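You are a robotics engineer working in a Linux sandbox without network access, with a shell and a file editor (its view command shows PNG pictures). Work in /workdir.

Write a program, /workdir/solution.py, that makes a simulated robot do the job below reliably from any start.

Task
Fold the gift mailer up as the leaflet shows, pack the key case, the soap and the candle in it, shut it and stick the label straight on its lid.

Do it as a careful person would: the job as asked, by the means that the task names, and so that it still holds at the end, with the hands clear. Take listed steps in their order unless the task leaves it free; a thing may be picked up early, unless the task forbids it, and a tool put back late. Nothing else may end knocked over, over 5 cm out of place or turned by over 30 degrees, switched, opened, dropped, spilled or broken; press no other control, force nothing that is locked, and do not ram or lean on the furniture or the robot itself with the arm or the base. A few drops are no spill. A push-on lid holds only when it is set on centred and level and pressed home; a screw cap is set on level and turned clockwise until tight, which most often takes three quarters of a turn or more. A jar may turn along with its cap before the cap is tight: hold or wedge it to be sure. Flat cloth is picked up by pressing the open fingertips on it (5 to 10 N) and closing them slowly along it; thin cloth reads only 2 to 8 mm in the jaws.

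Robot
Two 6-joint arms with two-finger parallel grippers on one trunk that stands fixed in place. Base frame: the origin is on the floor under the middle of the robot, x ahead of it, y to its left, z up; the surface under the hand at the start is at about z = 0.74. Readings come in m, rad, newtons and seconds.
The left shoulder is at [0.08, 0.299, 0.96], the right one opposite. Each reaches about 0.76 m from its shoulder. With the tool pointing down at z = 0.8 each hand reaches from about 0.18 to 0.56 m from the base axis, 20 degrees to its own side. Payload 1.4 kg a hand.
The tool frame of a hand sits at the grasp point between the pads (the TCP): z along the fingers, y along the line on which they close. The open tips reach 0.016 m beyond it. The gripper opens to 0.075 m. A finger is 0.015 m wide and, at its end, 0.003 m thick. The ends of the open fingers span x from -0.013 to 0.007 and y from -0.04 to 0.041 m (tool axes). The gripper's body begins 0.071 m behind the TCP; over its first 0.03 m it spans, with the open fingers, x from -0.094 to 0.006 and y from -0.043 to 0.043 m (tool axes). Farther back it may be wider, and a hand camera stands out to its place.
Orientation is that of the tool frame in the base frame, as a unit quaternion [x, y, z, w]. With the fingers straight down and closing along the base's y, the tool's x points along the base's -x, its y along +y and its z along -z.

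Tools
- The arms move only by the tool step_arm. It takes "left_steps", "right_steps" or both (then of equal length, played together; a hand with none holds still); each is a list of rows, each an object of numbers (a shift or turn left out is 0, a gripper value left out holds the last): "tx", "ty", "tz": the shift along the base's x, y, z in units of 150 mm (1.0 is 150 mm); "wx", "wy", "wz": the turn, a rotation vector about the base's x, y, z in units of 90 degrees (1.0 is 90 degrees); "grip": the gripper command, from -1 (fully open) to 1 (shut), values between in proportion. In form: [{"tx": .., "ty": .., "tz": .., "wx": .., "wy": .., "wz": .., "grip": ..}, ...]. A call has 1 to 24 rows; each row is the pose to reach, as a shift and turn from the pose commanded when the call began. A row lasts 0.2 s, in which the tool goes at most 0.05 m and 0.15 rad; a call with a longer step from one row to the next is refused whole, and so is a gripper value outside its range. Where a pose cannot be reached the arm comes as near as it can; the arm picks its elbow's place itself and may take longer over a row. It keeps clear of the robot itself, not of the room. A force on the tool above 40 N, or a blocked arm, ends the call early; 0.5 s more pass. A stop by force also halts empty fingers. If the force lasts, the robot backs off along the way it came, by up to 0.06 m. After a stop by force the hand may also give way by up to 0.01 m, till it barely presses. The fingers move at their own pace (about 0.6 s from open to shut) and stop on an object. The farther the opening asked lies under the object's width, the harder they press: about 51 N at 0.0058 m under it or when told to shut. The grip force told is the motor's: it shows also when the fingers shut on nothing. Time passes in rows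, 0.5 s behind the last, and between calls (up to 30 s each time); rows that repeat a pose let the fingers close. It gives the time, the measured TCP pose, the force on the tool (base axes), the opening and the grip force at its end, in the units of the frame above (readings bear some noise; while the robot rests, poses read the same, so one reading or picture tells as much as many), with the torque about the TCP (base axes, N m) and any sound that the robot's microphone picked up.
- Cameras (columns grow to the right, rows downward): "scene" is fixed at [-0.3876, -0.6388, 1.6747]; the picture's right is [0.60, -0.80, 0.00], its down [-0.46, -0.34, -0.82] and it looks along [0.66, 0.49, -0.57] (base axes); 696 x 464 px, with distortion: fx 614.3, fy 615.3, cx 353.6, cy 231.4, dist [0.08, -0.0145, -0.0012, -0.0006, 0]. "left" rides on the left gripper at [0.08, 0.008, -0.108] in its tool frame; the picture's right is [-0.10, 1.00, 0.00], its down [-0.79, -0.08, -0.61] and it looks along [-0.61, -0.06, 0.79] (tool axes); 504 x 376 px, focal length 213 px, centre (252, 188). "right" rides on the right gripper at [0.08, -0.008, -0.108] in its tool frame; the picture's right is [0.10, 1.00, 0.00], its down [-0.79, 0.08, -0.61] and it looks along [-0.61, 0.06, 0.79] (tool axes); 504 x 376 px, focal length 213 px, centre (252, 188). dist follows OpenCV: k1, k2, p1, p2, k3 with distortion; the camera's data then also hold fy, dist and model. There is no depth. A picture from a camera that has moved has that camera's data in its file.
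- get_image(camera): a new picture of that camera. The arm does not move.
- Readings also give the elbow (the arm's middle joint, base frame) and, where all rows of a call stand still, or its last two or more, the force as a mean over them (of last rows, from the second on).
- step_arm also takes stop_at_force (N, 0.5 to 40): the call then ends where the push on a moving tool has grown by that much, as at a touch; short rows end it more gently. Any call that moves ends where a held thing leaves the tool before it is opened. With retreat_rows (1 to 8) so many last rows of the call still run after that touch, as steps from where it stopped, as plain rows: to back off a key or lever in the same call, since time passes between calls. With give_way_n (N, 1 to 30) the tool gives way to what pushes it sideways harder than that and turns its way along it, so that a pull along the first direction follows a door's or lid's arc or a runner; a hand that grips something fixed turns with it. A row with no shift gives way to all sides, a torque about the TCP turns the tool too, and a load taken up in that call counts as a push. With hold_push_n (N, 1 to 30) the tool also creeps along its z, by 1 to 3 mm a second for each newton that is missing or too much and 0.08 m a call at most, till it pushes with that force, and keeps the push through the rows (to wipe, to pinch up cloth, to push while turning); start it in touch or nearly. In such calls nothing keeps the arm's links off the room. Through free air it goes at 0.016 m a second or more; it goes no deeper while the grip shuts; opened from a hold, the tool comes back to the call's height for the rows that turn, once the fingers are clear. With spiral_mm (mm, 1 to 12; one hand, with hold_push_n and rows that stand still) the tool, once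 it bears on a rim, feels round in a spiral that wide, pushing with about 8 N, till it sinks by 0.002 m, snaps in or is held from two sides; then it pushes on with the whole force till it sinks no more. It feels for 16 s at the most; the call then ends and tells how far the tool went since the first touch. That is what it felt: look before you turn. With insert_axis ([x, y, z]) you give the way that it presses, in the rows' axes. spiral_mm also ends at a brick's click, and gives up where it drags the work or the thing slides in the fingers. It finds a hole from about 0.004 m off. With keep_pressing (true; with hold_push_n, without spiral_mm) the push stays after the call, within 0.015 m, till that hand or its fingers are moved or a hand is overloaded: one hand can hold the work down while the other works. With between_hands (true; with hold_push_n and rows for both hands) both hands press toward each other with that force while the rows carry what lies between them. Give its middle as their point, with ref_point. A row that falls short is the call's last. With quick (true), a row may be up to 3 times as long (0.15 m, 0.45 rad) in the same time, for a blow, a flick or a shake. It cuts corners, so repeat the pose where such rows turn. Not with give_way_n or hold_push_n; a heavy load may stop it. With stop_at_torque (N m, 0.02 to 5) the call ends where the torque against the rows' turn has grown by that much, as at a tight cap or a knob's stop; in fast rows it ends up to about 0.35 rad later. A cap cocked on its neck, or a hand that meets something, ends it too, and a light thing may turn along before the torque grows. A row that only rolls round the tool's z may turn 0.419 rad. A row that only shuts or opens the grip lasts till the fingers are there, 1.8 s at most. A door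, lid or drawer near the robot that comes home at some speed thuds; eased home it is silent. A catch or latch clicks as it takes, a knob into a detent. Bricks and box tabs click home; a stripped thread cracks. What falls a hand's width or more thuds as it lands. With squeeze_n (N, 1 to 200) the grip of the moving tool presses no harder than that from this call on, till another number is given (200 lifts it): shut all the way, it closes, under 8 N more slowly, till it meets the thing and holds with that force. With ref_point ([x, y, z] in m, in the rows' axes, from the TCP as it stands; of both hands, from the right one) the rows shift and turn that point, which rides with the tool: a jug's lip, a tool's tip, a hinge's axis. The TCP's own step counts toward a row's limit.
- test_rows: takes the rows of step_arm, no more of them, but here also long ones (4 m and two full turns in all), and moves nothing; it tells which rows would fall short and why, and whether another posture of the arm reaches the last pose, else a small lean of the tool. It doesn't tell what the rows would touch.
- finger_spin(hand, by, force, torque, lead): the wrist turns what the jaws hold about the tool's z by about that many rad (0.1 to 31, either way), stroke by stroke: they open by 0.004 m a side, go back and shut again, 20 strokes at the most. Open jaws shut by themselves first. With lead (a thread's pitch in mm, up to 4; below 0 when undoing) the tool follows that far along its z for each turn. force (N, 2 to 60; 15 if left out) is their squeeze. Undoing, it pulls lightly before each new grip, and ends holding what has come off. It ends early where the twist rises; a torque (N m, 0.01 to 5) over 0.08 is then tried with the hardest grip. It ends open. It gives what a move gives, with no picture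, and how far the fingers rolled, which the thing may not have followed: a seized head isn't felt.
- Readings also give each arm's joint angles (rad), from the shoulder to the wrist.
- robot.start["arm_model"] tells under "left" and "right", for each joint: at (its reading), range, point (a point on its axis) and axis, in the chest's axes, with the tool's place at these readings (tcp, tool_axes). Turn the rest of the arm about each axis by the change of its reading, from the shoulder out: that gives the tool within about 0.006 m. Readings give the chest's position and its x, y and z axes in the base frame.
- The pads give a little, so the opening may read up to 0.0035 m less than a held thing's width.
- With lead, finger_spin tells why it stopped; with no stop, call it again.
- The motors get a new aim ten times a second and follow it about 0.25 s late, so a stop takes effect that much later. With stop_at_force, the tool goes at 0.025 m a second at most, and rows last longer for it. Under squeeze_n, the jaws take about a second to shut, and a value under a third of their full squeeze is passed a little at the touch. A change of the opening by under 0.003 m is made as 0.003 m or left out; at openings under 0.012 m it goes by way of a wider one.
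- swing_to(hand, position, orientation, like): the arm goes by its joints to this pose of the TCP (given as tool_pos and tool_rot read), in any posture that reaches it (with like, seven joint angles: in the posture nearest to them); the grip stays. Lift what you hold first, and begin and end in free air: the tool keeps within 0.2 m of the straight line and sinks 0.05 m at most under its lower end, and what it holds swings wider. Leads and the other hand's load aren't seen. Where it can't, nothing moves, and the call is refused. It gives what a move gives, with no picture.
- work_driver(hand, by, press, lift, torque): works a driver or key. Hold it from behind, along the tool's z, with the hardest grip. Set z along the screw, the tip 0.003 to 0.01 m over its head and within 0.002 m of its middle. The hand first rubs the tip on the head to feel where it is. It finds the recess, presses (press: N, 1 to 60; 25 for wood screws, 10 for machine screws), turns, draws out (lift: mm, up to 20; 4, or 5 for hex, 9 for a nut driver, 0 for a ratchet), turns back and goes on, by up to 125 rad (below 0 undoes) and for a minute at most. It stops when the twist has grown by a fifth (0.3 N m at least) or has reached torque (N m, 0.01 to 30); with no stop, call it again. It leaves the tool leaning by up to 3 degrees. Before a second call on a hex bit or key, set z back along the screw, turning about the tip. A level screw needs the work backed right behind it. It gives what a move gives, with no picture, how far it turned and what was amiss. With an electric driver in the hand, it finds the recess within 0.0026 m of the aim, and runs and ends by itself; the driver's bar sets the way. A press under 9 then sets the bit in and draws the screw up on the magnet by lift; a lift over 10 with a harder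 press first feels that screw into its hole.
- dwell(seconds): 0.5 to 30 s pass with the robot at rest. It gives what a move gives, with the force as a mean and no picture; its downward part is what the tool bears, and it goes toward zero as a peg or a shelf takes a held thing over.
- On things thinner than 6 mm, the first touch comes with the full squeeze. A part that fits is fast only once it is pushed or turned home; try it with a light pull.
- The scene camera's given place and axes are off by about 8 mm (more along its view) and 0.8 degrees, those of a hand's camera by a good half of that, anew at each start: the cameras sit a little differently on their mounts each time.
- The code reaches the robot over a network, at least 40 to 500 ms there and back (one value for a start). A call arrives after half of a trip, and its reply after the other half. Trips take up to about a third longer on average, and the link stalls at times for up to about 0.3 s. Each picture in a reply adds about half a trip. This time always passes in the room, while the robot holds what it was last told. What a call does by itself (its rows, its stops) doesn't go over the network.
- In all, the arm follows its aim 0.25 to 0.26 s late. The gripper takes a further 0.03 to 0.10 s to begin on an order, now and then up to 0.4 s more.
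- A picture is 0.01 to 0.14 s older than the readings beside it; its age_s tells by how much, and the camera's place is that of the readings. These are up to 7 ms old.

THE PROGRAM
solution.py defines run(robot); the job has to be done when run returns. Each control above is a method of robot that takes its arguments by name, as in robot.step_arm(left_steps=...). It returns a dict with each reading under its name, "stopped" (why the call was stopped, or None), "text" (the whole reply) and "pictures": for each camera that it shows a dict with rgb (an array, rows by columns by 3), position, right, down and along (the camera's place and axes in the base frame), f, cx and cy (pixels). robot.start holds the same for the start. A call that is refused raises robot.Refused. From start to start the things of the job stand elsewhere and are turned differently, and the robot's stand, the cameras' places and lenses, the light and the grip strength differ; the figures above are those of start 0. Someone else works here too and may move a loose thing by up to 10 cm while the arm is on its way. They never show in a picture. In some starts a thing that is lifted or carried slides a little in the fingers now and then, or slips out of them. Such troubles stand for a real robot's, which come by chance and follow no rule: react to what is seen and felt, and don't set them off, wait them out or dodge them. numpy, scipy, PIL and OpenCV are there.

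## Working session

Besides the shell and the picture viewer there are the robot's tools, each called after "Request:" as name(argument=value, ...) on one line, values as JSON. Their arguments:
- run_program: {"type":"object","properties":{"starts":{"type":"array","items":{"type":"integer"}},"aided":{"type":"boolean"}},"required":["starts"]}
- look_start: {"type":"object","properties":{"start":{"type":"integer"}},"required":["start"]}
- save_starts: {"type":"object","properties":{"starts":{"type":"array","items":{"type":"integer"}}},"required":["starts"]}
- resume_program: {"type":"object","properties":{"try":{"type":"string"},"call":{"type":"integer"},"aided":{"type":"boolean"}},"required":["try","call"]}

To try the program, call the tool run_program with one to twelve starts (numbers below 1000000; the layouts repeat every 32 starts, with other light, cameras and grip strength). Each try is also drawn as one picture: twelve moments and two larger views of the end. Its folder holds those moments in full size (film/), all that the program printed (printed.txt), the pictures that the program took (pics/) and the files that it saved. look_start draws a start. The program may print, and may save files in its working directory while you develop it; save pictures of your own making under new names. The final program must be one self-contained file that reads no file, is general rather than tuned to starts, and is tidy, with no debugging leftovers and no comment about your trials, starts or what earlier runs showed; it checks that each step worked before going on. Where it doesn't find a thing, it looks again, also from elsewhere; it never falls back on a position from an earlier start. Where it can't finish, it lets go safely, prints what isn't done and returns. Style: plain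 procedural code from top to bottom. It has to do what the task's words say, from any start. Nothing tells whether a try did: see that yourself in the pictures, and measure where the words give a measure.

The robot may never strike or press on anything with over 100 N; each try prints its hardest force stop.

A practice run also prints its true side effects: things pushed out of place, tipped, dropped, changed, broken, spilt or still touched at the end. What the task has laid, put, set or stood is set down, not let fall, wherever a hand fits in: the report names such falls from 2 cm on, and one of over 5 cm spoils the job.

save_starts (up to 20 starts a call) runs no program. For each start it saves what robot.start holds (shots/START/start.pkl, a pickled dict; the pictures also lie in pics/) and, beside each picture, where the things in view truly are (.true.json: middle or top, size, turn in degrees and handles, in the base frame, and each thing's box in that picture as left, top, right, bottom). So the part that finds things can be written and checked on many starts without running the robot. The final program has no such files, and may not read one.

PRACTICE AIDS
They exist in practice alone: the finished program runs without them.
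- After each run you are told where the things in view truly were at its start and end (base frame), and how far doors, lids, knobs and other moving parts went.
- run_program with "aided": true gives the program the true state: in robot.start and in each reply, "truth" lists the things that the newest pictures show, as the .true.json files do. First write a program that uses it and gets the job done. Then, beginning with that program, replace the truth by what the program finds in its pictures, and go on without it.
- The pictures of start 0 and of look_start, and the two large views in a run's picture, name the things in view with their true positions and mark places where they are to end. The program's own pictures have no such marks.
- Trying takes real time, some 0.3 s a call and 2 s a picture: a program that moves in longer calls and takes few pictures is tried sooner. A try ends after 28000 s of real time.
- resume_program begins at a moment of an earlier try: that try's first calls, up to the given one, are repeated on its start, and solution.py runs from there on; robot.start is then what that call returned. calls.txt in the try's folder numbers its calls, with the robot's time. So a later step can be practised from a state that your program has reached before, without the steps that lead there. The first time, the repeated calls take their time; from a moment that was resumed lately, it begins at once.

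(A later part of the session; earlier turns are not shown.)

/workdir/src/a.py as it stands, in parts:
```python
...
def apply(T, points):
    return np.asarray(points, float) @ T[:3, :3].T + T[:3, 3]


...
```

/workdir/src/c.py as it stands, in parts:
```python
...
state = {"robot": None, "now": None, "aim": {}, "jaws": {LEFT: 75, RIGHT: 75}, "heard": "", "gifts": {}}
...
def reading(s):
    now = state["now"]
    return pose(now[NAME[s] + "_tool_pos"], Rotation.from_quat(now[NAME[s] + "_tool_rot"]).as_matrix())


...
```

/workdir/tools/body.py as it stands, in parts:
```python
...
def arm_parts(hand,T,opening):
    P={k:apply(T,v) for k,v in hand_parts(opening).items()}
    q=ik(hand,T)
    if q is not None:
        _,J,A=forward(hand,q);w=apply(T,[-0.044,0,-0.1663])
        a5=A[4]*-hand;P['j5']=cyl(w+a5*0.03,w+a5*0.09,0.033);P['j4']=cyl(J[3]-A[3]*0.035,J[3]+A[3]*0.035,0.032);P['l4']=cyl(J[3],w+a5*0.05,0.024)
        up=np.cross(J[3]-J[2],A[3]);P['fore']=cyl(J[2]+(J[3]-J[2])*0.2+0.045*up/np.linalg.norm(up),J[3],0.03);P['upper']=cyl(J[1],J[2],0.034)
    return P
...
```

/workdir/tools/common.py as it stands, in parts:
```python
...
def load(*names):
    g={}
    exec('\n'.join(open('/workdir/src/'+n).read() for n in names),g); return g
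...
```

Request:
run_program(starts=[1,2,14,22,29,6], aided=true)

```text
start 1: the program ran to its end; ended at 313 s after 243 calls; force stops 0; side effects: none; picture: runs/059_start1/film.png
truly, at the start (base frame, m): gift mailer middle [0.476, 0.043, 0.741], turned 119.0 degrees; key case middle [0.288, 0.488, 0.748], turned -33.0 degrees; gift mailer inside top [0.472, 0.041, 0.743], turned 119.0 degrees; soap middle [0.304, 0.351, 0.748], turned -180.0 degrees; candle middle [0.408, 0.374, 0.749], turned -90.0 degrees; label middle [0.293, -0.325, 0.815], turned -112.0 degrees; label feeder middle [0.328, -0.34, 0.777], turned -112.0 degrees; gift mailer right inner wall middle [0.381, 0.217, 0.741], turned to -0.0 degrees (shut 90.0, open 0.0); gift mailer right wall top middle [0.399, 0.184, 0.741], turned to -0.0 degrees (shut 90.0, open 0.0); gift mailer right outer wall middle [0.417, 0.151, 0.741], turned to -0.0 degrees (shut 90.0, open 0.0); gift mailer right back ear middle [0.35, 0.097, 0.741], turned to 0.0 degrees (shut 90.0, open 0.0); gift mailer left lid wing middle [0.375, -0.128, 0.741], turned to 0.0 degrees (shut 90.0, open 0.0); gift mailer right lid wing middle [0.278, 0.052, 0.741], turned to 0.0 degrees (shut 90.0, open 0.0); gift mailer right front ear middle [0.499, 0.178, 0.741], turned to -0.0 degrees (shut 90.0, open 0.0); gift mailer tuck flap middle [0.255, -0.077, 0.741], turned to -0.0 degrees (shut 90.0, open 0.0); gift mailer left back ear middle [0.453, -0.092, 0.741], turned to 0.0 degrees (shut 90.0, open 0.0)
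truly, at the end (base frame, m): gift mailer middle [0.408, 0.068, 0.742], turned 157.0 degrees; key case middle [0.288, 0.488, 0.748], turned -33.0 degrees; gift mailer inside top [0.406, 0.064, 0.743], turned 157.0 degrees; soap middle [0.388, 0.564, 0.748], turned -142.0 degrees; candle middle [0.433, 0.453, 0.749], turned -73.0 degrees; label middle [0.293, -0.325, 0.815], turned -112.0 degrees; gift mailer back wall middle [0.374, -0.011, 0.741], turned to -0.0 degrees (shut 90.0, open 0.0); gift mailer right inner wall middle [0.226, 0.146, 0.742], turned to 0.0 degrees (shut 90.0, open 0.0); gift mailer right wall top middle [0.26, 0.131, 0.742], turned to -0.0 degrees (shut 90.0, open 0.0); gift mailer right outer wall middle [0.295, 0.117, 0.742], turned to -0.0 degrees (shut 90.0, open 0.0); gift mailer lid middle [0.34, -0.089, 0.742], turned to 0.0 degrees (shut 90.0, open 0.0); gift mailer right back ear middle [0.276, 0.033, 0.742], turned to 0.1 degrees (shut 90.0, open 0.0); gift mailer right front ear middle [0.342, 0.188, 0.742], turned to 0.0 degrees (shut 90.0, open 0.0); gift mailer left back ear middle [0.473, -0.052, 0.742], turned to 0.1 degrees (shut 90.0, open 0.0); gift mailer right lid wing middle [0.247, -0.048, 0.742], turned to 0.1 degrees (shut 90.0, open 0.0); gift mailer left lid wing middle [0.435, -0.129, 0.742], turned to 0.1 degrees (shut 90.0, open 0.0)
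truly, parts that move: gift mailer right inner wall turns from 90 (shut) to 0 (open) degrees: -0 at the start, -0 to 0.1 on the way, 0 at the end; gift mailer right wall top turns from 90 (shut) to 0 (open) degrees: -0 at the start, -0.1 to -0 on the way, -0 at the end; gift mailer right outer wall turns from 90 (shut) to 0 (open) degrees: -0 at the start, -0 to 0.4 on the way, -0 at the end; gift mailer right back ear turns from 90 (shut) to 0 (open) degrees: 0 at the start, 0 to 0.1 on the way, 0.1 at the end; gift mailer left lid wing turns from 90 (shut) to 0 (open) degrees: 0 at the start, 0 to 0.1 on the way, 0.1 at the end; gift mailer right lid wing turns from 90 (shut) to 0 (open) degrees: 0 at the start, 0 to 0.1 on the way, 0.1 at the end; gift mailer right front ear turns from 90 (shut) to 0 (open) degrees: -0 at the start, -0 to -0 on the way, 0 at the end; gift mailer tuck flap turns from 90 (shut) to 0 (open) degrees: -0 at the start, -0 to -0 on the way, 0 at the end
d 50
at 0.484 0.042 118 blank [-0 1 -0|0 0 -0] 
is 0.484 0.042 118
stroke -1 (-105+175j) (205-47j) 10
blank [0 1 -0|0 0 -0] 
(229 -10 0|-3 -1 7) (-105 175 4|2 -1 10) at 0.452 0.057 128 blank [0 -0 1|0 -0 -0] 
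is 0.454 0.056 128
stroke -1 80j (165-49j) 35
blank [0 -1 1|0 0 -0] 
(197 30 -0|-7 1 5) (-1 85 4|2 -0 8) at 0.415 0.083 163 blank [-1 0 1|-0 0 -0] 
is 0.420 0.069 153
stroke -1 80j (165-49j) 10
blank [-0 -0 1|0 -0 -0] 
(170 -46 1|-2 -2 -1) (0 80 4|-1 -1 9) at 0.407 0.074 163 blank [-0 0 0|-0 -0 -0] 
is 0.419 0.069 154
stroke -1 80j (165-49j) 10
blank [-0 -0 0|0 -0 -0] 
(168 -47 1|-1 -3 5) (1 81 4|1 -1 9) at 0.405 0.073 164 blank [-0 1 0|-0 -0 -0] 
is 0.417 0.068 155
stroke -1 80j (165-49j) 10
blank [-1 0 0|0 -0 -0] 
(166 -48 1|-3 1 -1) (1 80 4|2 0 8) at 0.404 0.073 165 blank [-1 1 1|-0 0 -0] 
is 0.416 0.068 156
stroke -1 80j (165-49j) 10
blank [-1 -0 1|0 -0 -0] 
(165 -49 1|-5 1 0) (0 80 4|1 1 7) at 0.402 0.072 166 blank [-1 0 -0|-0 -0 -0] 
is 0.416 0.068 156
stroke -1 80j (165-49j) 10
blank [-1 0 0|0 -0 -0] 
(164 -49 2|-3 1 -1) (1 81 4|2 0 8) at 0.402 0.072 166 blank [-1 0 1|-0 0 -0] 
is 0.415 0.068 156
stroke -1 80j (165-49j) 10
blank [-1 0 1|0 -0 -0] 
(163 -49 2|-4 -0 0) (0 80 4|3 1 7) at 0.402 0.072 166 blank [-2 1 1|-0 0 -0] 
is 0.415 0.068 156
stroke -1 80j (165-49j) 10
blank [-1 0 0|0 0 -0] 
(162 -49 1|-2 1 -1) (1 80 4|2 -1 7) at 0.402 0.072 166 blank [-2 0 1|-0 0 -0] 
is 0.414 0.068 156
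stroke -1 80j (165-49j) 10
blank [-2 -0 1|0 0 -0] 
(163 -50 2|-4 1 -1) (1 80 4|-1 -1 7) at 0.401 0.072 166 blank [-2 -0 1|-0 0 -0] 
is 0.414 0.068 156
stroke -1 80j (165-49j) 10
blank [-2 -0 1|-0 -0 -0] 
(163 -50 1|-3 4 -0) (1 80 3|3 0 7) at 0.401 0.072 166 blank [-2 -0 1|-0 0 -0] 
is 0.414 0.068 157
stroke -1 80j (165-49j) 10
blank [-2 -0 1|-0 -0 -0] 
(163 -49 1|-3 -1 3) (0 80 4|2 1 6) at 0.401 0.072 166 blank [-2 -0 1|-0 0 -0] 
is 0.414 0.068 157
stroke -1 80j (165-49j) 10
blank [-2 -0 1|-0 -0 -0] 
(163 -49 1|-3 -1 1) (0 80 3|3 1 7) at 0.401 0.072 166 blank [-2 -0 1|-0 0 -0] 
is 0.413 0.068 157
stroke -1 80j (165-49j) 10
blank [-2 -0 1|-0 -0 -0] 
(163 -49 1|-2 -2 1) (1 80 4|3 1 8) at 0.401 0.072 167 blank [-2 -1 1|-0 0 -0] 
is 0.413 0.068 157
stroke -1 80j (165-49j) 10
blank [-2 -1 1|0 -0 -0] 
(164 -50 1|-1 -2 2) (1 80 4|1 1 8) at 0.400 0.072 167 blank [-2 -0 1|-0 0 -0] 
is 0.413 0.068 157
stroke -1 80j (165-49j) 10
blank [-2 -0 1|-0 -0 -0] 
(163 -49 1|-2 -2 1) (0 80 4|1 1 8) FAILED Trouble('the blank could not be turned') [('run', 1704), ('turn_blank', 907)]

start 2: the program ran to its end; ended at 195 s after 109 calls; force stops 0; side effects: none; picture: runs/059_start2/film.png
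truly, at the start (base frame, m): gift mailer middle [0.467, -0.006, 0.741], turned -172.0 degrees; key case middle [0.645, 0.223, 0.748], turned 25.0 degrees; gift mailer inside top [0.468, -0.01, 0.743], turned -172.0 degrees; soap middle [0.367, 0.237, 0.748], turned -67.0 degrees; candle middle [0.548, 0.293, 0.749], turned 170.0 degrees; label middle [0.562, -0.402, 0.815], turned -117.0 degrees; gift mailer right front ear middle [0.349, 0.063, 0.741], turned to -0.0 degrees (shut 90.0, open 0.0); gift mailer front wall middle [0.455, 0.079, 0.741], turned to 0.0 degrees (shut 90.0, open 0.0); gift mailer right wall top middle [0.308, -0.028, 0.741], turned to -0.0 degrees (shut 90.0, open 0.0); gift mailer right inner wall middle [0.272, -0.033, 0.741], turned to -0.0 degrees (shut 90.0, open 0.0); gift mailer right outer wall middle [0.346, -0.023, 0.741], turned to -0.0 degrees (shut 90.0, open 0.0); gift mailer right lid wing middle [0.39, -0.188, 0.741], turned to 0.0 degrees (shut 90.0, open 0.0); label feeder middle [0.595, -0.42, 0.777], turned -117.0 degrees; gift mailer tuck flap middle [0.503, -0.254, 0.741], turned to -0.0 degrees (shut 90.0, open 0.0); gift mailer left front ear middle [0.562, 0.093, 0.741], turned to -0.0 degrees (shut 90.0, open 0.0); gift mailer right back ear middle [0.373, -0.104, 0.741], turned to 0.0 degrees (shut 90.0, open 0.0)
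truly, at the end (base frame, m): gift mailer middle [0.366, -0.076, 0.742], turned -97.0 degrees; gift mailer inside top [0.37, -0.076, 0.743], turned -97.0 degrees; candle middle [0.491, 0.454, 0.749], turned -175.0 degrees; label middle [0.562, -0.402, 0.815], turned -117.0 degrees; gift mailer right back ear middle [0.437, -0.193, 0.742], turned to 0.1 degrees (shut 90.0, open 0.0); gift mailer right outer wall middle [0.351, -0.198, 0.742], turned to 0.2 degrees (shut 90.0, open 0.0); gift mailer left inner wall middle [0.391, 0.12, 0.742], turned to 0.0 degrees (shut 90.0, open 0.0); gift mailer right lid wing middle [0.522, -0.198, 0.742], turned to 0.1 degrees (shut 90.0, open 0.0); gift mailer back wall middle [0.452, -0.086, 0.742], turned to -0.0 degrees (shut 90.0, open 0.0); gift mailer left wall top middle [0.386, 0.084, 0.742], turned to 0.0 degrees (shut 90.0, open 0.0); gift mailer lid middle [0.535, -0.097, 0.741], turned to 0.0 degrees (shut 90.0, open 0.0); gift mailer left outer wall middle [0.381, 0.046, 0.742], turned to 0.0 degrees (shut 90.0, open 0.0); gift mailer left back ear middle [0.463, 0.021, 0.742], turned to 0.1 degrees (shut 90.0, open 0.0); gift mailer front wall middle [0.281, -0.065, 0.741], turned to -0.0 degrees (shut 90.0, open 0.0); gift mailer left front ear middle [0.296, 0.042, 0.741], turned to -0.0 degrees (shut 90.0, open 0.0); gift mailer tuck flap middle [0.615, -0.107, 0.742], turned to 0.1 degrees (shut 90.0, open 0.0)
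truly, parts that move: gift mailer right front ear turns from 90 (shut) to 0 (open) degrees: -0 at the start, -0 to -0 on the way, 0 at the end; gift mailer front wall turns from 90 (shut) to 0 (open) degrees: 0 at the start, 0 to 1.5 on the way, -0 at the end; gift mailer right wall top turns from 90 (shut) to 0 (open) degrees: -0 at the start, -3.1 to 0.2 on the way, -0.8 at the end; gift mailer right inner wall turns from 90 (shut) to 0 (open) degrees: -0 at the start, -3.3 to -0 on the way, -0.8 at the end; gift mailer right outer wall turns from 90 (shut) to 0 (open) degrees: -0 at the start, -0.4 to 0.3 on the way, 0.2 at the end; gift mailer right lid wing turns from 90 (shut) to 0 (open) degrees: 0 at the start, 0 to 0.1 on the way, 0.1 at the end; gift mailer tuck flap turns from 90 (shut) to 0 (open) degrees: -0 at the start, -0 to 0.1 on the way, 0.1 at the end; gift mailer left front ear turns from 90 (shut) to 0 (open) degrees: -0 at the start, -0 to -0 on the way, -0 at the end
7 leaflet 0.780 survey [?] 
label (0.41, -0.33, 6, 0) 0.57 -0.40
can 52 {tip -11 -2 3 z9 tilt 0 } 
soa 46 {tip -7 -1 3 z9 tilt 0 } 
key 48 {tip -22 -8 3 z9 tilt 0 } 
MARK parked 64
at 0.474 -0.003 -172 blank [8 1 -0|-0 0 -0] 
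is 0.475 -0.004 -172
stroke 1 (130+0j) (72+245j) 25
blank [8 1 -0|-0 0 -0] 
(-20 201 5|7 2 2) (128 1 4|1 -1 7) at 0.455 0.049 -147 blank [8 0 1|-0 0 -0] 
is 0.475 0.007 -167
stroke 1 (200+0j) (72+245j) 15
blank [8 -0 1|0 0 -0] 
(22 206 3|4 1 2) (199 1 3|1 -1 6) at 0.457 0.055 -152 blank [7 -2 1|1 -0 -0] 
is 0.459 0.052 -152
stroke -1 160j (-132-85j) 60
blank [7 -2 1|1 0 -0] 
(138 -78 4|-3 -2 2) (-0 162 4|-1 1 5) at 0.374 -0.083 -92 blank [2 -7 0|0 -0 -0] 
is 0.373 -0.075 -97
MARK turned 109

start 14: the program ran to its end; ended at 164 s after 95 calls; force stops 0; side effects: none; picture: runs/059_start14/film.png
truly, at the start (base frame, m): gift mailer middle [0.403, -0.046, 0.741], turned -108.0 degrees; key case middle [0.521, 0.32, 0.748], turned -33.0 degrees; gift mailer inside top [0.407, -0.048, 0.743], turned -108.0 degrees; soap middle [0.334, 0.28, 0.748], turned 174.0 degrees; candle middle [0.573, 0.096, 0.749], turned 165.0 degrees; label middle [0.491, -0.334, 0.815], turned -66.0 degrees; gift mailer right front ear middle [0.289, -0.122, 0.741], turned to -0.0 degrees (shut 90.0, open 0.0); gift mailer right outer wall middle [0.365, -0.163, 0.741], turned to -0.0 degrees (shut 90.0, open 0.0); gift mailer right wall top middle [0.353, -0.199, 0.741], turned to -0.0 degrees (shut 90.0, open 0.0); gift mailer front wall middle [0.321, -0.02, 0.741], turned to 0.0 degrees (shut 90.0, open 0.0); gift mailer right inner wall middle [0.341, -0.234, 0.741], turned to -0.0 degrees (shut 90.0, open 0.0); gift mailer right back ear middle [0.45, -0.175, 0.741], turned to 0.0 degrees (shut 90.0, open 0.0); gift mailer back wall middle [0.485, -0.073, 0.741], turned to -0.0 degrees (shut 90.0, open 0.0); gift mailer left front ear middle [0.356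, 0.082, 0.741], turned to -0.0 degrees (shut 90.0, open 0.0); gift mailer left outer wall middle [0.441, 0.071, 0.741], turned to -0.0 degrees (shut 90.0, open 0.0); gift mailer right lid wing middle [0.532, -0.196, 0.741], turned to 0.0 degrees (shut 90.0, open 0.0)
truly, at the end (base frame, m): gift mailer middle [0.378, -0.043, 0.742], turned -90.0 degrees; key case middle [0.439, 0.454, 0.748], turned 22.0 degrees; gift mailer inside top [0.382, -0.043, 0.743], turned -90.0 degrees; soap middle [0.345, 0.512, 0.748], turned -144.0 degrees; candle middle [0.49, 0.565, 0.749], turned -139.0 degrees; label middle [0.491, -0.334, 0.815], turned -66.0 degrees; gift mailer right wall top middle [0.377, -0.204, 0.742], turned to 0.0 degrees (shut 90.0, open 0.0); gift mailer right outer wall middle [0.377, -0.166, 0.742], turned to 0.0 degrees (shut 90.0, open 0.0); gift mailer left inner wall middle [0.38, 0.155, 0.742], turned to 0.1 degrees (shut 90.0, open 0.0); gift mailer right inner wall middle [0.377, -0.241, 0.742], turned to -0.0 degrees (shut 90.0, open 0.0); gift mailer right back ear middle [0.462, -0.151, 0.742], turned to 0.1 degrees (shut 90.0, open 0.0); gift mailer left wall top middle [0.379, 0.118, 0.742], turned to -0.1 degrees (shut 90.0, open 0.0); label feeder middle [0.526, -0.319, 0.777], turned -66.0 degrees; gift mailer left outer wall middle [0.379, 0.08, 0.742], turned to 0.0 degrees (shut 90.0, open 0.0); gift mailer right front ear middle [0.293, -0.15, 0.742], turned to 0.1 degrees (shut 90.0, open 0.0); gift mailer right lid wing middle [0.547, -0.146, 0.742], turned to 0.0 degrees (shut 90.0, open 0.0)
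truly, parts that move: gift mailer right front ear turns from 90 (shut) to 0 (open) degrees: -0 at the start, -0 to 0.1 on the way, 0.1 at the end; gift mailer right outer wall turns from 90 (shut) to 0 (open) degrees: -0 at the start, -0 to -0 on the way, 0 at the end; gift mailer right wall top turns from 90 (shut) to 0 (open) degrees: -0 at the start, -0 to -0 on the way, 0 at the end; gift mailer front wall turns from 90 (shut) to 0 (open) degrees: 0 at the start, 0 to 0.1 on the way, 0.1 at the end; gift mailer right inner wall turns from 90 (shut) to 0 (open) degrees: -0 at the start, -0 to -0 on the way, -0 at the end; gift mailer right back ear turns from 90 (shut) to 0 (open) degrees: 0 at the start, 0 to 0.1 on the way, 0.1 at the end; gift mailer back wall turns from 90 (shut) to 0 (open) degrees: -0 at the start, -0 to -0 on the way, 0 at the end; gift mailer left front ear turns from 90 (shut) to 0 (open) degrees: -0 at the start, -0 to -0 on the way, -0 at the end
7 leaflet 0.772 survey [-0 0 -0|0 0 0] 
label (0.41, -0.33, 6, 0) 0.50 -0.34
key 0 {tip -82 61 3 z8 tilt 0 } key 47 {tip -7 5 3 z9 tilt 0 } 
soa 46 {tip 1 -0 3 z9 tilt 0 } 
can 52 {tip -7 2 4 z10 tilt 0 } 
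MARK parked 77
at 0.409 -0.047 -108 blank [-1 0 -0|-0 0 0] 
is 0.409 -0.048 -108
stroke -1 (65+0j) (-205+47j) 20
blank [-1 -0 -0|0 0 0] 
(-207 -7 0|-4 -6 6) (65 -2 3|1 1 10) at 0.387 -0.045 -88 blank [1 -2 2|-90 -0 0] 
is 0.384 -0.043 -90
MARK turned 95

start 22: the program ran to its end; ended at 113 s after 67 calls; force stops 0; side effects: none; picture: runs/059_start22/film.png
truly, at the start (base frame, m): gift mailer middle [0.424, -0.115, 0.741], turned -84.0 degrees; key case middle [0.311, 0.151, 0.748], turned -135.0 degrees; gift mailer inside top [0.428, -0.115, 0.743], turned -84.0 degrees; soap middle [0.307, 0.279, 0.748], turned -88.0 degrees; candle middle [0.451, 0.224, 0.749], turned -50.0 degrees; label middle [0.447, -0.43, 0.815], turned -99.0 degrees; label feeder middle [0.484, -0.436, 0.777], turned -99.0 degrees; gift mailer left front ear middle [0.329, -0.016, 0.741], turned to -0.0 degrees (shut 90.0, open 0.0); gift mailer left inner wall middle [0.405, 0.082, 0.741], turned to -0.0 degrees (shut 90.0, open 0.0); gift mailer left wall top middle [0.408, 0.045, 0.741], turned to -0.0 degrees (shut 90.0, open 0.0); gift mailer left outer wall middle [0.412, 0.007, 0.741], turned to -0.0 degrees (shut 90.0, open 0.0); gift mailer right inner wall middle [0.443, -0.312, 0.741], turned to -0.0 degrees (shut 90.0, open 0.0); gift mailer front wall middle [0.339, -0.123, 0.741], turned to 0.0 degrees (shut 90.0, open 0.0); gift mailer right wall top middle [0.439, -0.275, 0.741], turned to -0.0 degrees (shut 90.0, open 0.0); gift mailer left back ear middle [0.498, 0.0, 0.741], turned to 0.0 degrees (shut 90.0, open 0.0); gift mailer right front ear middle [0.35, -0.231, 0.741], turned to -0.0 degrees (shut 90.0, open 0.0)
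truly, at the end (base frame, m): gift mailer middle [0.424, -0.115, 0.741], turned -84.0 degrees; key case middle [0.395, 0.56, 0.748], turned -143.0 degrees; gift mailer inside top [0.428, -0.115, 0.743], turned -84.0 degrees; soap middle [0.349, 0.454, 0.748], turned 28.0 degrees; candle middle [0.499, 0.454, 0.749], turned -21.0 degrees; label middle [0.447, -0.43, 0.815], turned -99.0 degrees; gift mailer right outer wall middle [0.436, -0.238, 0.741], turned to -0.0 degrees (shut 90.0, open 0.0); gift mailer right wall top middle [0.439, -0.275, 0.741], turned to -0.0 degrees (shut 90.0, open 0.0); gift mailer right front ear middle [0.35, -0.231, 0.741], turned to -0.0 degrees (shut 90.0, open 0.0); gift mailer right back ear middle [0.518, -0.214, 0.741], turned to 0.0 degrees (shut 90.0, open 0.0); gift mailer right inner wall middle [0.443, -0.312, 0.741], turned to -0.0 degrees (shut 90.0, open 0.0); gift mailer front wall middle [0.339, -0.123, 0.741], turned to 0.0 degrees (shut 90.0, open 0.0); gift mailer left inner wall middle [0.405, 0.082, 0.741], turned to -0.0 degrees (shut 90.0, open 0.0); gift mailer back wall middle [0.51, -0.107, 0.741], turned to -0.0 degrees (shut 90.0, open 0.0); gift mailer left wall top middle [0.408, 0.045, 0.741], turned to -0.0 degrees (shut 90.0, open 0.0); gift mailer right lid wing middle [0.603, -0.201, 0.741], turned to 0.0 degrees (shut 90.0, open 0.0)
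truly, parts that move: gift mailer left front ear turns from 90 (shut) to 0 (open) degrees: -0 at the start, -0 to -0 on the way, -0 at the end; gift mailer left inner wall turns from 90 (shut) to 0 (open) degrees: -0 at the start, -0 to -0 on the way, -0 at the end; gift mailer left wall top turns from 90 (shut) to 0 (open) degrees: -0 at the start, -0 to -0 on the way, -0 at the end; gift mailer left outer wall turns from 90 (shut) to 0 (open) degrees: -0 at the start, -0 to -0 on the way, -0 at the end; gift mailer right inner wall turns from 90 (shut) to 0 (open) degrees: -0 at the start, -0 to -0 on the way, -0 at the end; gift mailer front wall turns from 90 (shut) to 0 (open) degrees: 0 at the start, 0 to 0 on the way, 0 at the end; gift mailer right wall top turns from 90 (shut) to 0 (open) degrees: -0 at the start, -0 to -0 on the way, -0 at the end; gift mailer left back ear turns from 90 (shut) to 0 (open) degrees: 0 at the start, 0 to 0 on the way, 0 at the end
7 leaflet 0.720 survey [-0 0 -0|0 0 0] 
label (0.41, -0.33, 6, 0) 0.45 -0.43
soa 45 {tip -2 1 4 z9 tilt 0 } 
can 52 {tip -4 -0 4 z9 tilt 0 } 
key 47 {tip -7 -6 1 z8 tilt 0 } 
MARK parked 62
at 0.424 -0.115 -84 blank [-0 -0 -0|0 0 0] 
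is 0.424 -0.116 -84
MARK turned 67

start 29: the program ran to its end; ended at 521 s after 261 calls; force stops 0; side effects: none; picture: runs/059_start29/film.png
truly, at the start (base frame, m): gift mailer middle [0.498, -0.004, 0.741], turned 41.0 degrees; key case middle [0.37, 0.426, 0.748], turned 22.0 degrees; gift mailer inside top [0.496, -0.001, 0.743], turned 41.0 degrees; soap middle [0.502, 0.461, 0.748], turned -49.0 degrees; candle middle [0.621, 0.299, 0.749], turned -127.0 degrees; label middle [0.469, -0.273, 0.815], turned -57.0 degrees; gift mailer tuck flap middle [0.333, 0.185, 0.741], turned to -0.0 degrees (shut 90.0, open 0.0); gift mailer lid middle [0.386, 0.124, 0.741], turned to -0.0 degrees (shut 90.0, open 0.0); gift mailer right lid wing middle [0.464, 0.191, 0.741], turned to 0.0 degrees (shut 90.0, open 0.0); gift mailer left lid wing middle [0.31, 0.057, 0.741], turned to 0.0 degrees (shut 90.0, open 0.0); label feeder middle [0.501, -0.252, 0.777], turned -57.0 degrees; gift mailer back wall middle [0.442, 0.061, 0.741], turned to -0.0 degrees (shut 90.0, open 0.0); gift mailer right back ear middle [0.524, 0.13, 0.741], turned to 0.0 degrees (shut 90.0, open 0.0); gift mailer left back ear middle [0.362, -0.011, 0.741], turned to 0.0 degrees (shut 90.0, open 0.0); gift mailer left inner wall middle [0.349, -0.134, 0.741], turned to -0.0 degrees (shut 90.0, open 0.0); gift mailer left wall top middle [0.377, -0.11, 0.741], turned to -0.0 degrees (shut 90.0, open 0.0)
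truly, at the end (base frame, m): gift mailer middle [0.453, 0.006, 0.741], turned -32.0 degrees; key case middle [0.334, 0.455, 0.748], turned 29.0 degrees; gift mailer inside top [0.455, 0.01, 0.743], turned -32.0 degrees; soap middle [0.502, 0.461, 0.748], turned -49.0 degrees; candle middle [0.433, 0.567, 0.749], turned -98.0 degrees; label middle [0.469, -0.273, 0.815], turned -57.0 degrees; gift mailer left lid wing middle [0.457, 0.205, 0.742], turned to -0.0 degrees (shut 90.0, open 0.0); gift mailer front wall middle [0.407, -0.066, 0.742], turned to 0.0 degrees (shut 90.0, open 0.0); gift mailer back wall middle [0.499, 0.079, 0.742], turned to 0.0 degrees (shut 90.0, open 0.0); gift mailer lid middle [0.544, 0.151, 0.742], turned to -0.0 degrees (shut 90.0, open 0.0); gift mailer tuck flap middle [0.586, 0.219, 0.742], turned to 0.0 degrees (shut 90.0, open 0.0); gift mailer left outer wall middle [0.349, 0.072, 0.742], turned to 0.0 degrees (shut 90.0, open 0.0); gift mailer right outer wall middle [0.557, -0.059, 0.742], turned to 0.0 degrees (shut 90.0, open 0.0); gift mailer left back ear middle [0.407, 0.135, 0.742], turned to 0.0 degrees (shut 90.0, open 0.0); gift mailer left front ear middle [0.317, -0.008, 0.742], turned to 0.1 degrees (shut 90.0, open 0.0); gift mailer right front ear middle [0.499, -0.122, 0.742], turned to 0.1 degrees (shut 90.0, open 0.0)
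truly, parts that move: gift mailer tuck flap turns from 90 (shut) to 0 (open) degrees: -0 at the start, -0 to 0.1 on the way, 0 at the end; gift mailer lid turns from 90 (shut) to 0 (open) degrees: -0 at the start, -0 to -0 on the way, -0 at the end; gift mailer right lid wing turns from 90 (shut) to 0 (open) degrees: 0 at the start, 0 to 0 on the way, 0 at the end; gift mailer left lid wing turns from 90 (shut) to 0 (open) degrees: 0 at the start, 0 to 0 on the way, -0 at the end; gift mailer back wall turns from 90 (shut) to 0 (open) degrees: -0 at the start, -0 to -0 on the way, 0 at the end; gift mailer right back ear turns from 90 (shut) to 0 (open) degrees: 0 at the start, 0 to 0 on the way, 0 at the end; gift mailer left back ear turns from 90 (shut) to 0 (open) degrees: 0 at the start, 0 to 0 on the way, 0 at the end; gift mailer left inner wall turns from 90 (shut) to 0 (open) degrees: -0 at the start, -0 to 0.1 on the way, 0.1 at the end
p -18 5 4 z9 tilt 0 } 
MARK parked 54
at 0.503 -0.009 40 blank [-1 7 -0|-0 -0 1] 
is 0.504 -0.009 40
stroke 1 (105+85j) (-165-49j) -25
blank [-1 8 -0|-0 -0 1] 
(-192 67 2|4 1 5) (108 85 4|-1 0 6) at 0.451 0.014 15 blank [-4 6 1|-0 -0 1] 
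is 0.454 0.013 17
stroke -1 0j (-72+245j) -50
blank [-4 6 1|-0 0 1] 
(139 214 2|-5 -0 3) (1 -0 3|-0 1 4) at 0.454 0.013 -33 blank [-5 6 1|-0 0 1] 
is 0.457 0.013 12
stroke -1 0j (-72+245j) -45
blank [-5 6 0|-0 0 1] 
(123 224 4|-4 -1 -0) (2 1 3|0 0 5) at 0.457 0.013 -33 blank [-5 5 0|0 -0 1] 
is 0.460 0.014 7
stroke -1 0j (-137+180j) -40
blank [-5 5 1|0 0 1] 
(2 227 4|-5 -1 5) (2 0 3|-0 -0 3) at 0.459 0.014 -33 blank [-6 5 0|0 0 0] 
is 0.463 0.016 2
stroke -1 0j (-137+180j) -50
blank [-5 5 0|0 0 1] 
(40 221 4|-3 0 3) (3 1 3|-0 0 3) at 0.462 0.016 -48 blank [-6 4 1|0 0 1] 
is 0.467 0.018 -6
stroke -1 0j (-137+180j) -45
blank [-6 4 1|0 0 1] 
(26 223 4|-5 1 2) (2 1 3|2 -0 3) at 0.467 0.018 -51 blank [-6 4 0|0 0 1] 
is 0.470 0.019 -11
stroke -1 0j (-137+180j) -40
blank [-6 3 1|0 0 1] 
(11 225 5|-3 1 0) (1 2 3|0 -1 3) at 0.470 0.020 -51 blank [-6 4 1|0 0 0] 
is 0.473 0.020 -14
stroke -1 0j (-137+180j) -35
blank [-6 3 1|0 0 1] 
(-9 225 6|-2 2 0) (1 1 3|-0 0 4) at 0.473 0.021 -49 blank [-7 3 0|0 0 0] 
is 0.475 0.021 -17
stroke -1 0j (-137+180j) -35
blank [-6 3 1|0 0 1] 
(-9 225 5|-3 1 0) (1 1 3|1 -0 3) at 0.475 0.022 -52 blank [-7 3 1|0 0 0] 
is 0.478 0.021 -20
stroke -1 0j (-137+180j) -30
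blank [-7 2 1|0 0 1] 
(-30 224 6|-4 2 2) (1 2 3|1 -0 4) at 0.478 0.022 -50 blank [-7 2 0|-0 0 0] 
is 0.481 0.021 -24
stroke -1 (-65+0j) (-137+180j) -25
blank [-7 2 0|0 0 1] 
(-60 195 5|-2 3 3) (-64 -1 3|-1 -0 4) at 0.464 -0.000 -50 blank [-7 1 1|-0 0 1] 
is 0.480 0.015 -30
stroke -1 (-65+0j) (-137+180j) -20
blank [-7 1 1|0 0 1] 
(-73 195 6|-3 2 -0) (-64 -1 4|0 1 5) at 0.465 -0.002 -50 blank [-7 1 1|0 0 1] 
is 0.478 0.010 -35
stroke -1 (-65+0j) (-137+180j) -15
blank [-7 1 0|0 0 1] 
(-94 192 5|-3 4 3) (-65 -0 3|-3 -1 4) at 0.467 -0.003 -50 blank [-7 1 1|0 0 1] 
is 0.476 0.005 -39
stroke -1 (-65+0j) (-137+180j) -10
blank [-7 0 0|0 0 1] 
(-109 189 6|-2 4 1) (-64 0 3|0 0 5) at 0.468 -0.002 -49 blank [-7 -0 1|0 -0 0] 
is 0.474 0.001 -44
stroke -1 -85j (-165+49j) 20
blank [-7 -0 0|-0 -0 0] 
(-186 11 1|9 -1 7) (1 -89 3|-2 -0 7) at 0.449 0.017 -24 blank [-6 2 1|0 0 0] 
is 0.456 0.002 -30
stroke -1 0j (-137+180j) -20
blank [-6 1 1|0 0 1] 
(-70 214 5|-3 2 1) (1 1 3|1 1 5) FAILED Trouble('the blank could not be turned') [('run', 1704), ('turn_blank', 907)]

start 6: the program ran to its end; ended at 126 s after 86 calls; force stops 0; side effects: none; picture: runs/059_start6/film.png
truly, at the start (base frame, m): gift mailer middle [0.352, 0.099, 0.741], turned -125.0 degrees; key case middle [0.255, 0.297, 0.748], turned 90.0 degrees; gift mailer inside top [0.355, 0.097, 0.743], turned -125.0 degrees; soap middle [0.598, 0.379, 0.748], turned -8.0 degrees; candle middle [0.323, 0.426, 0.749], turned -84.0 degrees; label middle [0.284, -0.25, 0.815], turned -116.0 degrees; label feeder middle [0.318, -0.267, 0.777], turned -116.0 degrees; gift mailer left front ear middle [0.344, 0.236, 0.741], turned to -0.0 degrees (shut 90.0, open 0.0); gift mailer left inner wall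 middle [0.465, 0.262, 0.741], turned to -0.0 degrees (shut 90.0, open 0.0); gift mailer left wall top middle [0.444, 0.231, 0.741], turned to -0.0 degrees (shut 90.0, open 0.0); gift mailer left outer wall middle [0.422, 0.2, 0.741], turned to -0.0 degrees (shut 90.0, open 0.0); gift mailer front wall middle [0.282, 0.148, 0.741], turned to 0.0 degrees (shut 90.0, open 0.0); gift mailer left back ear middle [0.483, 0.14, 0.741], turned to 0.0 degrees (shut 90.0, open 0.0); cream table lamp middle [0.41, -0.7, 0.777], turned -90.0 degrees; gift mailer right inner wall middle [0.24, -0.064, 0.741], turned to -0.0 degrees (shut 90.0, open 0.0); gift mailer right lid wing middle [0.434, -0.082, 0.741], turned to 0.0 degrees (shut 90.0, open 0.0)
truly, at the end (base frame, m): gift mailer middle [0.321, 0.08, 0.742], turned -102.0 degrees; key case middle [0.4, 0.557, 0.748], turned -142.0 degrees; gift mailer inside top [0.325, 0.079, 0.743], turned -102.0 degrees; soap middle [0.506, 0.453, 0.748], turned 19.0 degrees; candle middle [0.352, 0.451, 0.749], turned -76.0 degrees; label middle [0.284, -0.25, 0.815], turned -116.0 degrees; label feeder middle [0.318, -0.267, 0.777], turned -116.0 degrees; gift mailer left back ear middle [0.426, 0.167, 0.742], turned to 0.1 degrees (shut 90.0, open 0.0); gift mailer left outer wall middle [0.347, 0.2, 0.742], turned to 0.0 degrees (shut 90.0, open 0.0); gift mailer left wall top middle [0.355, 0.237, 0.742], turned to 0.0 degrees (shut 90.0, open 0.0); gift mailer left lid wing middle [0.508, 0.144, 0.742], turned to 0.1 degrees (shut 90.0, open 0.0); gift mailer left inner wall middle [0.362, 0.273, 0.742], turned to 0.1 degrees (shut 90.0, open 0.0); gift mailer back wall middle [0.405, 0.062, 0.742], turned to -0.0 degrees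 (shut 90.0, open 0.0); gift mailer right lid wing middle [0.466, -0.056, 0.742], turned to 0.1 degrees (shut 90.0, open 0.0); gift mailer right back ear middle [0.381, -0.043, 0.742], turned to 0.1 degrees (shut 90.0, open 0.0); gift mailer lid middle [0.488, 0.044, 0.742], turned to 0.0 degrees (shut 90.0, open 0.0)
truly, parts that move: gift mailer left front ear turns from 90 (shut) to 0 (open) degrees: -0 at the start, -0 to -0 on the way, 0 at the end; gift mailer left inner wall turns from 90 (shut) to 0 (open) degrees: -0 at the start, -0 to 0.1 on the way, 0.1 at the end; gift mailer left wall top turns from 90 (shut) to 0 (open) degrees: -0 at the start, -0 to -0 on the way, 0 at the end; gift mailer left outer wall turns from 90 (shut) to 0 (open) degrees: -0 at the start, -0 to -0 on the way, 0 at the end; gift mailer front wall turns from 90 (shut) to 0 (open) degrees: 0 at the start, 0 to 0 on the way, 0 at the end; gift mailer left back ear turns from 90 (shut) to 0 (open) degrees: 0 at the start, 0 to 0.1 on the way, 0.1 at the end; gift mailer right inner wall turns from 90 (shut) to 0 (open) degrees: -0 at the start, -0 to -0 on the way, 0 at the end; gift mailer right lid wing turns from 90 (shut) to 0 (open) degrees: 0 at the start, 0 to 0.1 on the way, 0.1 at the end
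7 leaflet 0.664 survey [-0 0 -0|0 0 0] 
label None 0.29 -0.25
can 53 {tip -2 -3 3 z9 tilt 0 } 
soa 45 {tip -1 -1 3 z9 tilt 0 } 
key 47 {tip -1 6 3 z9 tilt 0 } 
MARK parked 68
at 0.352 0.098 -124 blank [-0 1 -0|0 0 0] 
is 0.350 0.099 -124
stroke -1 80j (-205+47j) 30
blank [0 1 -0|0 0 0] 
(-179 -15 0|-4 -5 6) (-1 77 4|1 1 5) at 0.337 0.060 -94 blank [-0 1 1|0 0 0] 
is 0.319 0.079 -102
MARK turned 86
```

```bash
cd /workdir && cat tools/tr.py | head -20; python3 - <<'E'
import pickle,numpy as np
np.set_printoptions(precision=3,suppress=True,linewidth=200)
L,M,_=pickle.load(open('runs/059_start1/log.pkl','rb'))
for i in range(len(L)-8,len(L)-1):
    n,r,c,_=L[i]
    if n!='get_image': print(i,n,r['time'],np.array(r['left_tool_pos']),r['left_wrist_force'],'|',r['text'][:300].replace('\n',' '))
E
tail -12 runs/059_start1/calls.txt | cut -c1-200; head -30 runs/059_start29/printed.txt
```

```text
# tr.py RUN mark from to panel... : true panel centres and tips in the frame of the box believed at that mark
import sys; sys.path.insert(0,'/workdir/tools')
from common import *
g=load('a.py','b.py','c.py','d.py','dev.py');np.set_printoptions(precision=0);globals().update({k:v for k,v in g.items() if not k.startswith('__')})
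L,M,n0=pickle.load(open(glob.glob(f'/workdir/runs/{sys.argv[1]}*')[0]+'/log.pkl','rb'))
st,b,d=M[sys.argv[2]][1];belief.update(b);B=box();by={ab(n) if n!='base' else 'B':n for n in TN};by['lid']='lid';by['li']='left inner'
for i in range(int(sys.argv[3]),int(sys.argv[4])+1):
    r=L[i-1-n0][1];state['now']=r;t={k['name']:k for k in r.get('truth',[])};o=''
    for a in sys.argv[5:]:
        k=t.get('gift mailer'+TN[by[a]]) if a in by else next((v for n,v in t.items() if n.startswith(a)),None)
        o+=f' {a}:'+(str(1000*apply(inv(B)@d['D'],k['centre']))+str(k.get('now','')) if k else '?')
    print(i,L[i-1-n0][0][:4],o,*[f"{NAME[s][0].upper()}{1000*apply(inv(B),tip(where(s)))}" for s in NAME if NAME[s]+'_tool_pos' in r])
235 step_arm 306.1 [0.278 0.192 0.824] [1.8, -0.4, -0.3] | time: 306.1 left_tool_pos: [0.2783, 0.1919, 0.8236] left_tool_rot: [0.227, 0.968, -0.049, 0.094] left_wrist_force: [1.8, -0.4, -0.3] left_moment: [0.01, 0.01, -0.04] left_opening: 0.0 left_grip_force: 44.7 left_joint angles: [0.424, 0.073, 0.0, 2.403, 0.461, 1.511, -0.03] left_elbow: [0.0958, 0.284,
239 step_arm 309.5 [0.278 0.191 0.755] [0.2, -0.3, 2.1] | time: 309.5 left_tool_pos: [0.2778, 0.1911, 0.7552] left_tool_rot: [0.226, 0.968, -0.049, 0.094] left_wrist_force: [0.2, -0.3, 2.1] left_moment: [-0.03, 0.03, 0.02] left_opening: 0.0 left_grip_force: 44.7 left_joint angles: [0.428, 0.311, 0.0, 2.498, 0.127, 1.511, -0.024] left_elbow: [0.1519, 0.2578
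240 step_arm 311.1 [0.274 0.181 0.754] [1.3, 2.6, 1.4] | time: 311.1 left_tool_pos: [0.274, 0.181, 0.7541] left_tool_rot: [0.26, 0.959, -0.043, 0.103] left_wrist_force: [1.3, 2.6, 1.4] left_moment: [0.01, 0.21, -0.02] left_opening: 0.0 left_grip_force: 44.8 left_joint angles: [0.489, 0.309, 0.0, 2.51, 0.103, 1.532, -0.038] left_elbow: [0.1491, 0.253, 1.21
241 step_arm 312.5 [0.269 0.18  0.801] [-0.6, 0.4, -1.0] | time: 312.5 left_tool_pos: [0.269, 0.1799, 0.8014] left_tool_rot: [0.257, 0.96, -0.051, 0.096] left_wrist_force: [-0.6, 0.4, -1.0] left_moment: [0.02, -0.04, -0.01] left_opening: 0.0 left_grip_force: 44.7 left_joint angles: [0.489, 0.127, 0.0, 2.457, 0.347, 1.515, -0.03] left_elbow: [0.107, 0.2751, 
232 302.0 s step_arm
233 302.1 s get_image
234 302.3 s get_image
235 302.4 s get_image
236 306.1 s step_arm
237 306.3 s get_image
238 306.4 s get_image
239 306.6 s get_image
240 309.5 s step_arm
241 311.1 s step_arm
242 312.5 s step_arm
243 313.4 s swing_to
7 leaflet 0.752 survey [?] 
label (0.41, -0.33, 6, 0) 0.47 -0.28
key 47 {tip -16 1 4 z9 tilt 0 } 
can 52 {tip -18 5 4 z9 tilt 0 } 
MARK parked 54
at 0.503 -0.009 40 blank [-1 7 -0|-0 -0 1] 
is 0.504 -0.009 40
stroke 1 (105+85j) (-165-49j) -25
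blank [-1 8 -0|-0 -0 1] 
(-192 67 2|4 1 5) (108 85 4|-1 0 6) at 0.451 0.014 15 blank [-4 6 1|-0 -0 1] 
is 0.454 0.013 17
stroke -1 0j (-72+245j) -50
blank [-4 6 1|-0 0 1] 
(139 214 2|-5 -0 3) (1 -0 3|-0 1 4) at 0.454 0.013 -33 blank [-5 6 1|-0 0 1] 
is 0.457 0.013 12
stroke -1 0j (-72+245j) -45
blank [-5 6 0|-0 0 1] 
(123 224 4|-4 -1 -0) (2 1 3|0 0 5) at 0.457 0.013 -33 blank [-5 5 0|0 -0 1] 
is 0.460 0.014 7
stroke -1 0j (-137+180j) -40
blank [-5 5 1|0 0 1] 
(2 227 4|-5 -1 5) (2 0 3|-0 -0 3) at 0.459 0.014 -33 blank [-6 5 0|0 0 0] 
is 0.463 0.016 2
stroke -1 0j (-137+180j) -50
blank [-5 5 0|0 0 1] 
(40 221 4|-3 0 3) (3 1 3|-0 0 3) at 0.462 0.016 -48 blank [-6 4 1|0 0 1] 
is 0.467 0.018 -6
stroke -1 0j (-137+180j) -45
blank [-6 4 1|0 0 1] 
(26 223 4|-5 1 2) (2 1 3|2 -0 3) at 0.467 0.018 -51 blank [-6 4 0|0 0 1] 
```

View /workdir/runs/059_start29/film.png

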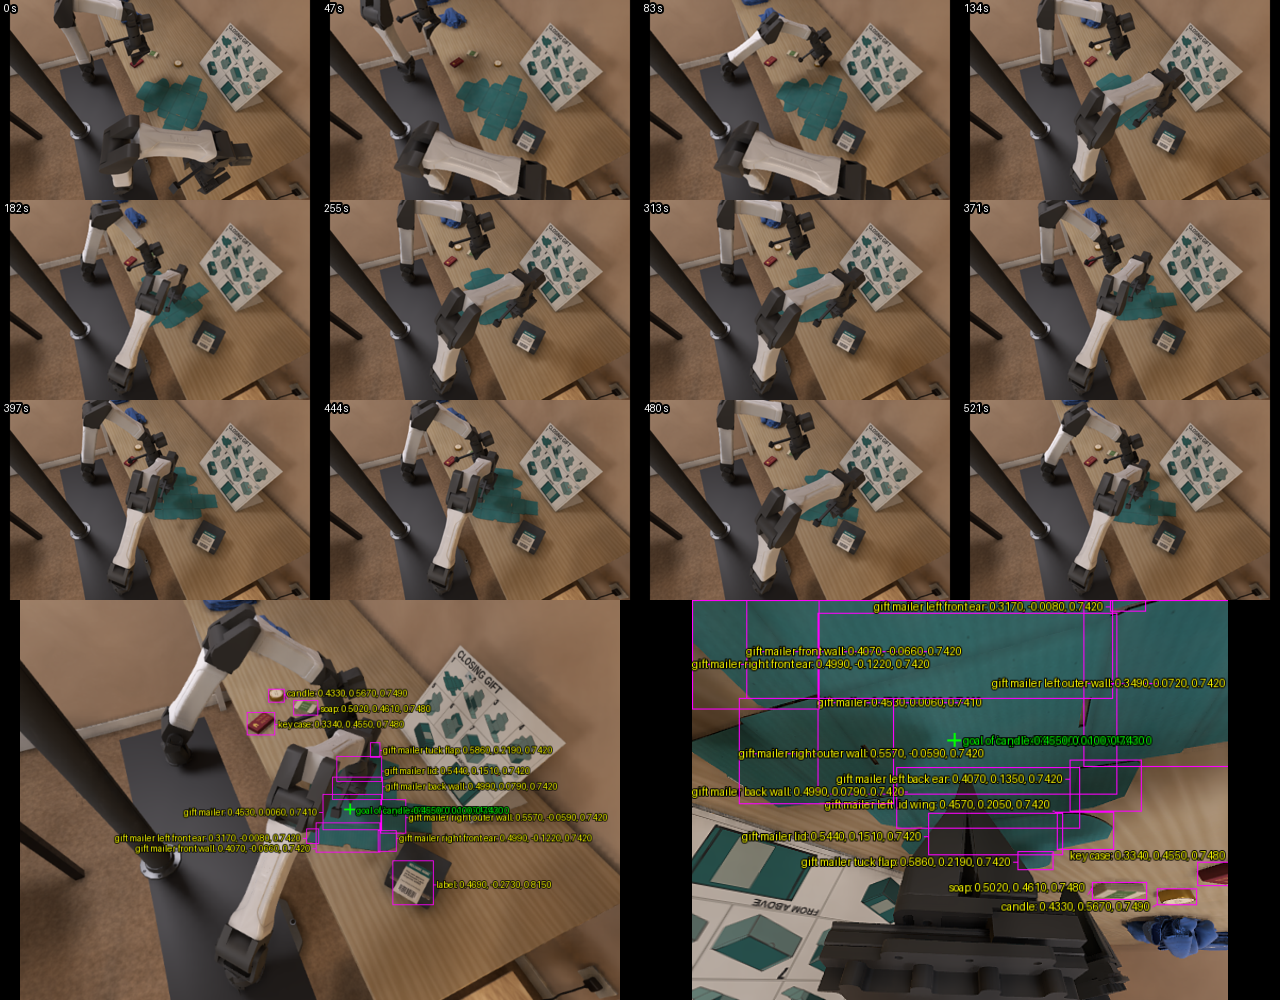

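```bash
cd /workdir && python3 - <<'E'
import sys; sys.path.insert(0,'tools')
from body import *
np.set_printoptions(precision=3)
for run in('059_start1','059_start6'):
    L,M,_=pickle.load(open(f'runs/{run}/log.pkl','rb'));k=0
    for i,(n,r,c,_) in enumerate(L):
        if n=='step_arm' and r['left_tool_pos'][2]<0.76 and r['left_tool_pos'][0]<0.3 and r['left_tool_pos'][1]<0.29:
            state['now']=r;T=reading(-1);P=arm_parts(-1,T,0);k+=1
            if k<8: print(run,i,T[:3,3],{k:P[k][P[k][:,0].argmin()] for k in('camera',)},apply(T,(0.08,0.008,-0.108)),[l for l in r['text'].split('\n') if 'short' in l or 'reach' in l or 'clear' in l])
E
```

```text
059_start1 72 [0.297 0.196 0.752] {'camera': array([0.17 , 0.238, 0.848])} [0.204 0.249 0.834] ["left hand out of reach, approached as far as the arm can: row 11 (row 11: the arm would meet the robot's body; short by 0.002 m and 0.0 rad)"]
059_start1 83 [0.289 0.2   0.755] {'camera': array([0.171, 0.24 , 0.863])} [0.202 0.252 0.844] []
059_start1 84 [0.278 0.19  0.753] {'camera': array([0.16 , 0.236, 0.858])} [0.193 0.246 0.841] ["left hand out of reach, approached as far as the arm can: row 7 (row 7: the arm would meet the robot's body; short by 0.001 m and 0.0 rad)"]
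059_start1 95 [0.284 0.197 0.755] {'camera': array([0.167, 0.238, 0.863])} [0.198 0.249 0.845] []
059_start1 96 [0.276 0.187 0.753] {'camera': array([0.159, 0.236, 0.859])} [0.192 0.244 0.841] ["left hand out of reach, approached as far as the arm can: row 6 (row 6: the arm would meet the robot's body; short by 0.001 m and 0.0 rad)"]
059_start1 107 [0.281 0.195 0.756] {'camera': array([0.164, 0.238, 0.863])} [0.196 0.249 0.845] []
059_start1 108 [0.276 0.184 0.754] {'camera': array([0.159, 0.234, 0.859])} [0.192 0.243 0.842] ["left hand out of reach, approached as far as the arm can: row 5 (row 5: the arm would meet the robot's body; short by 0.001 m and 0.0 rad)"]
```

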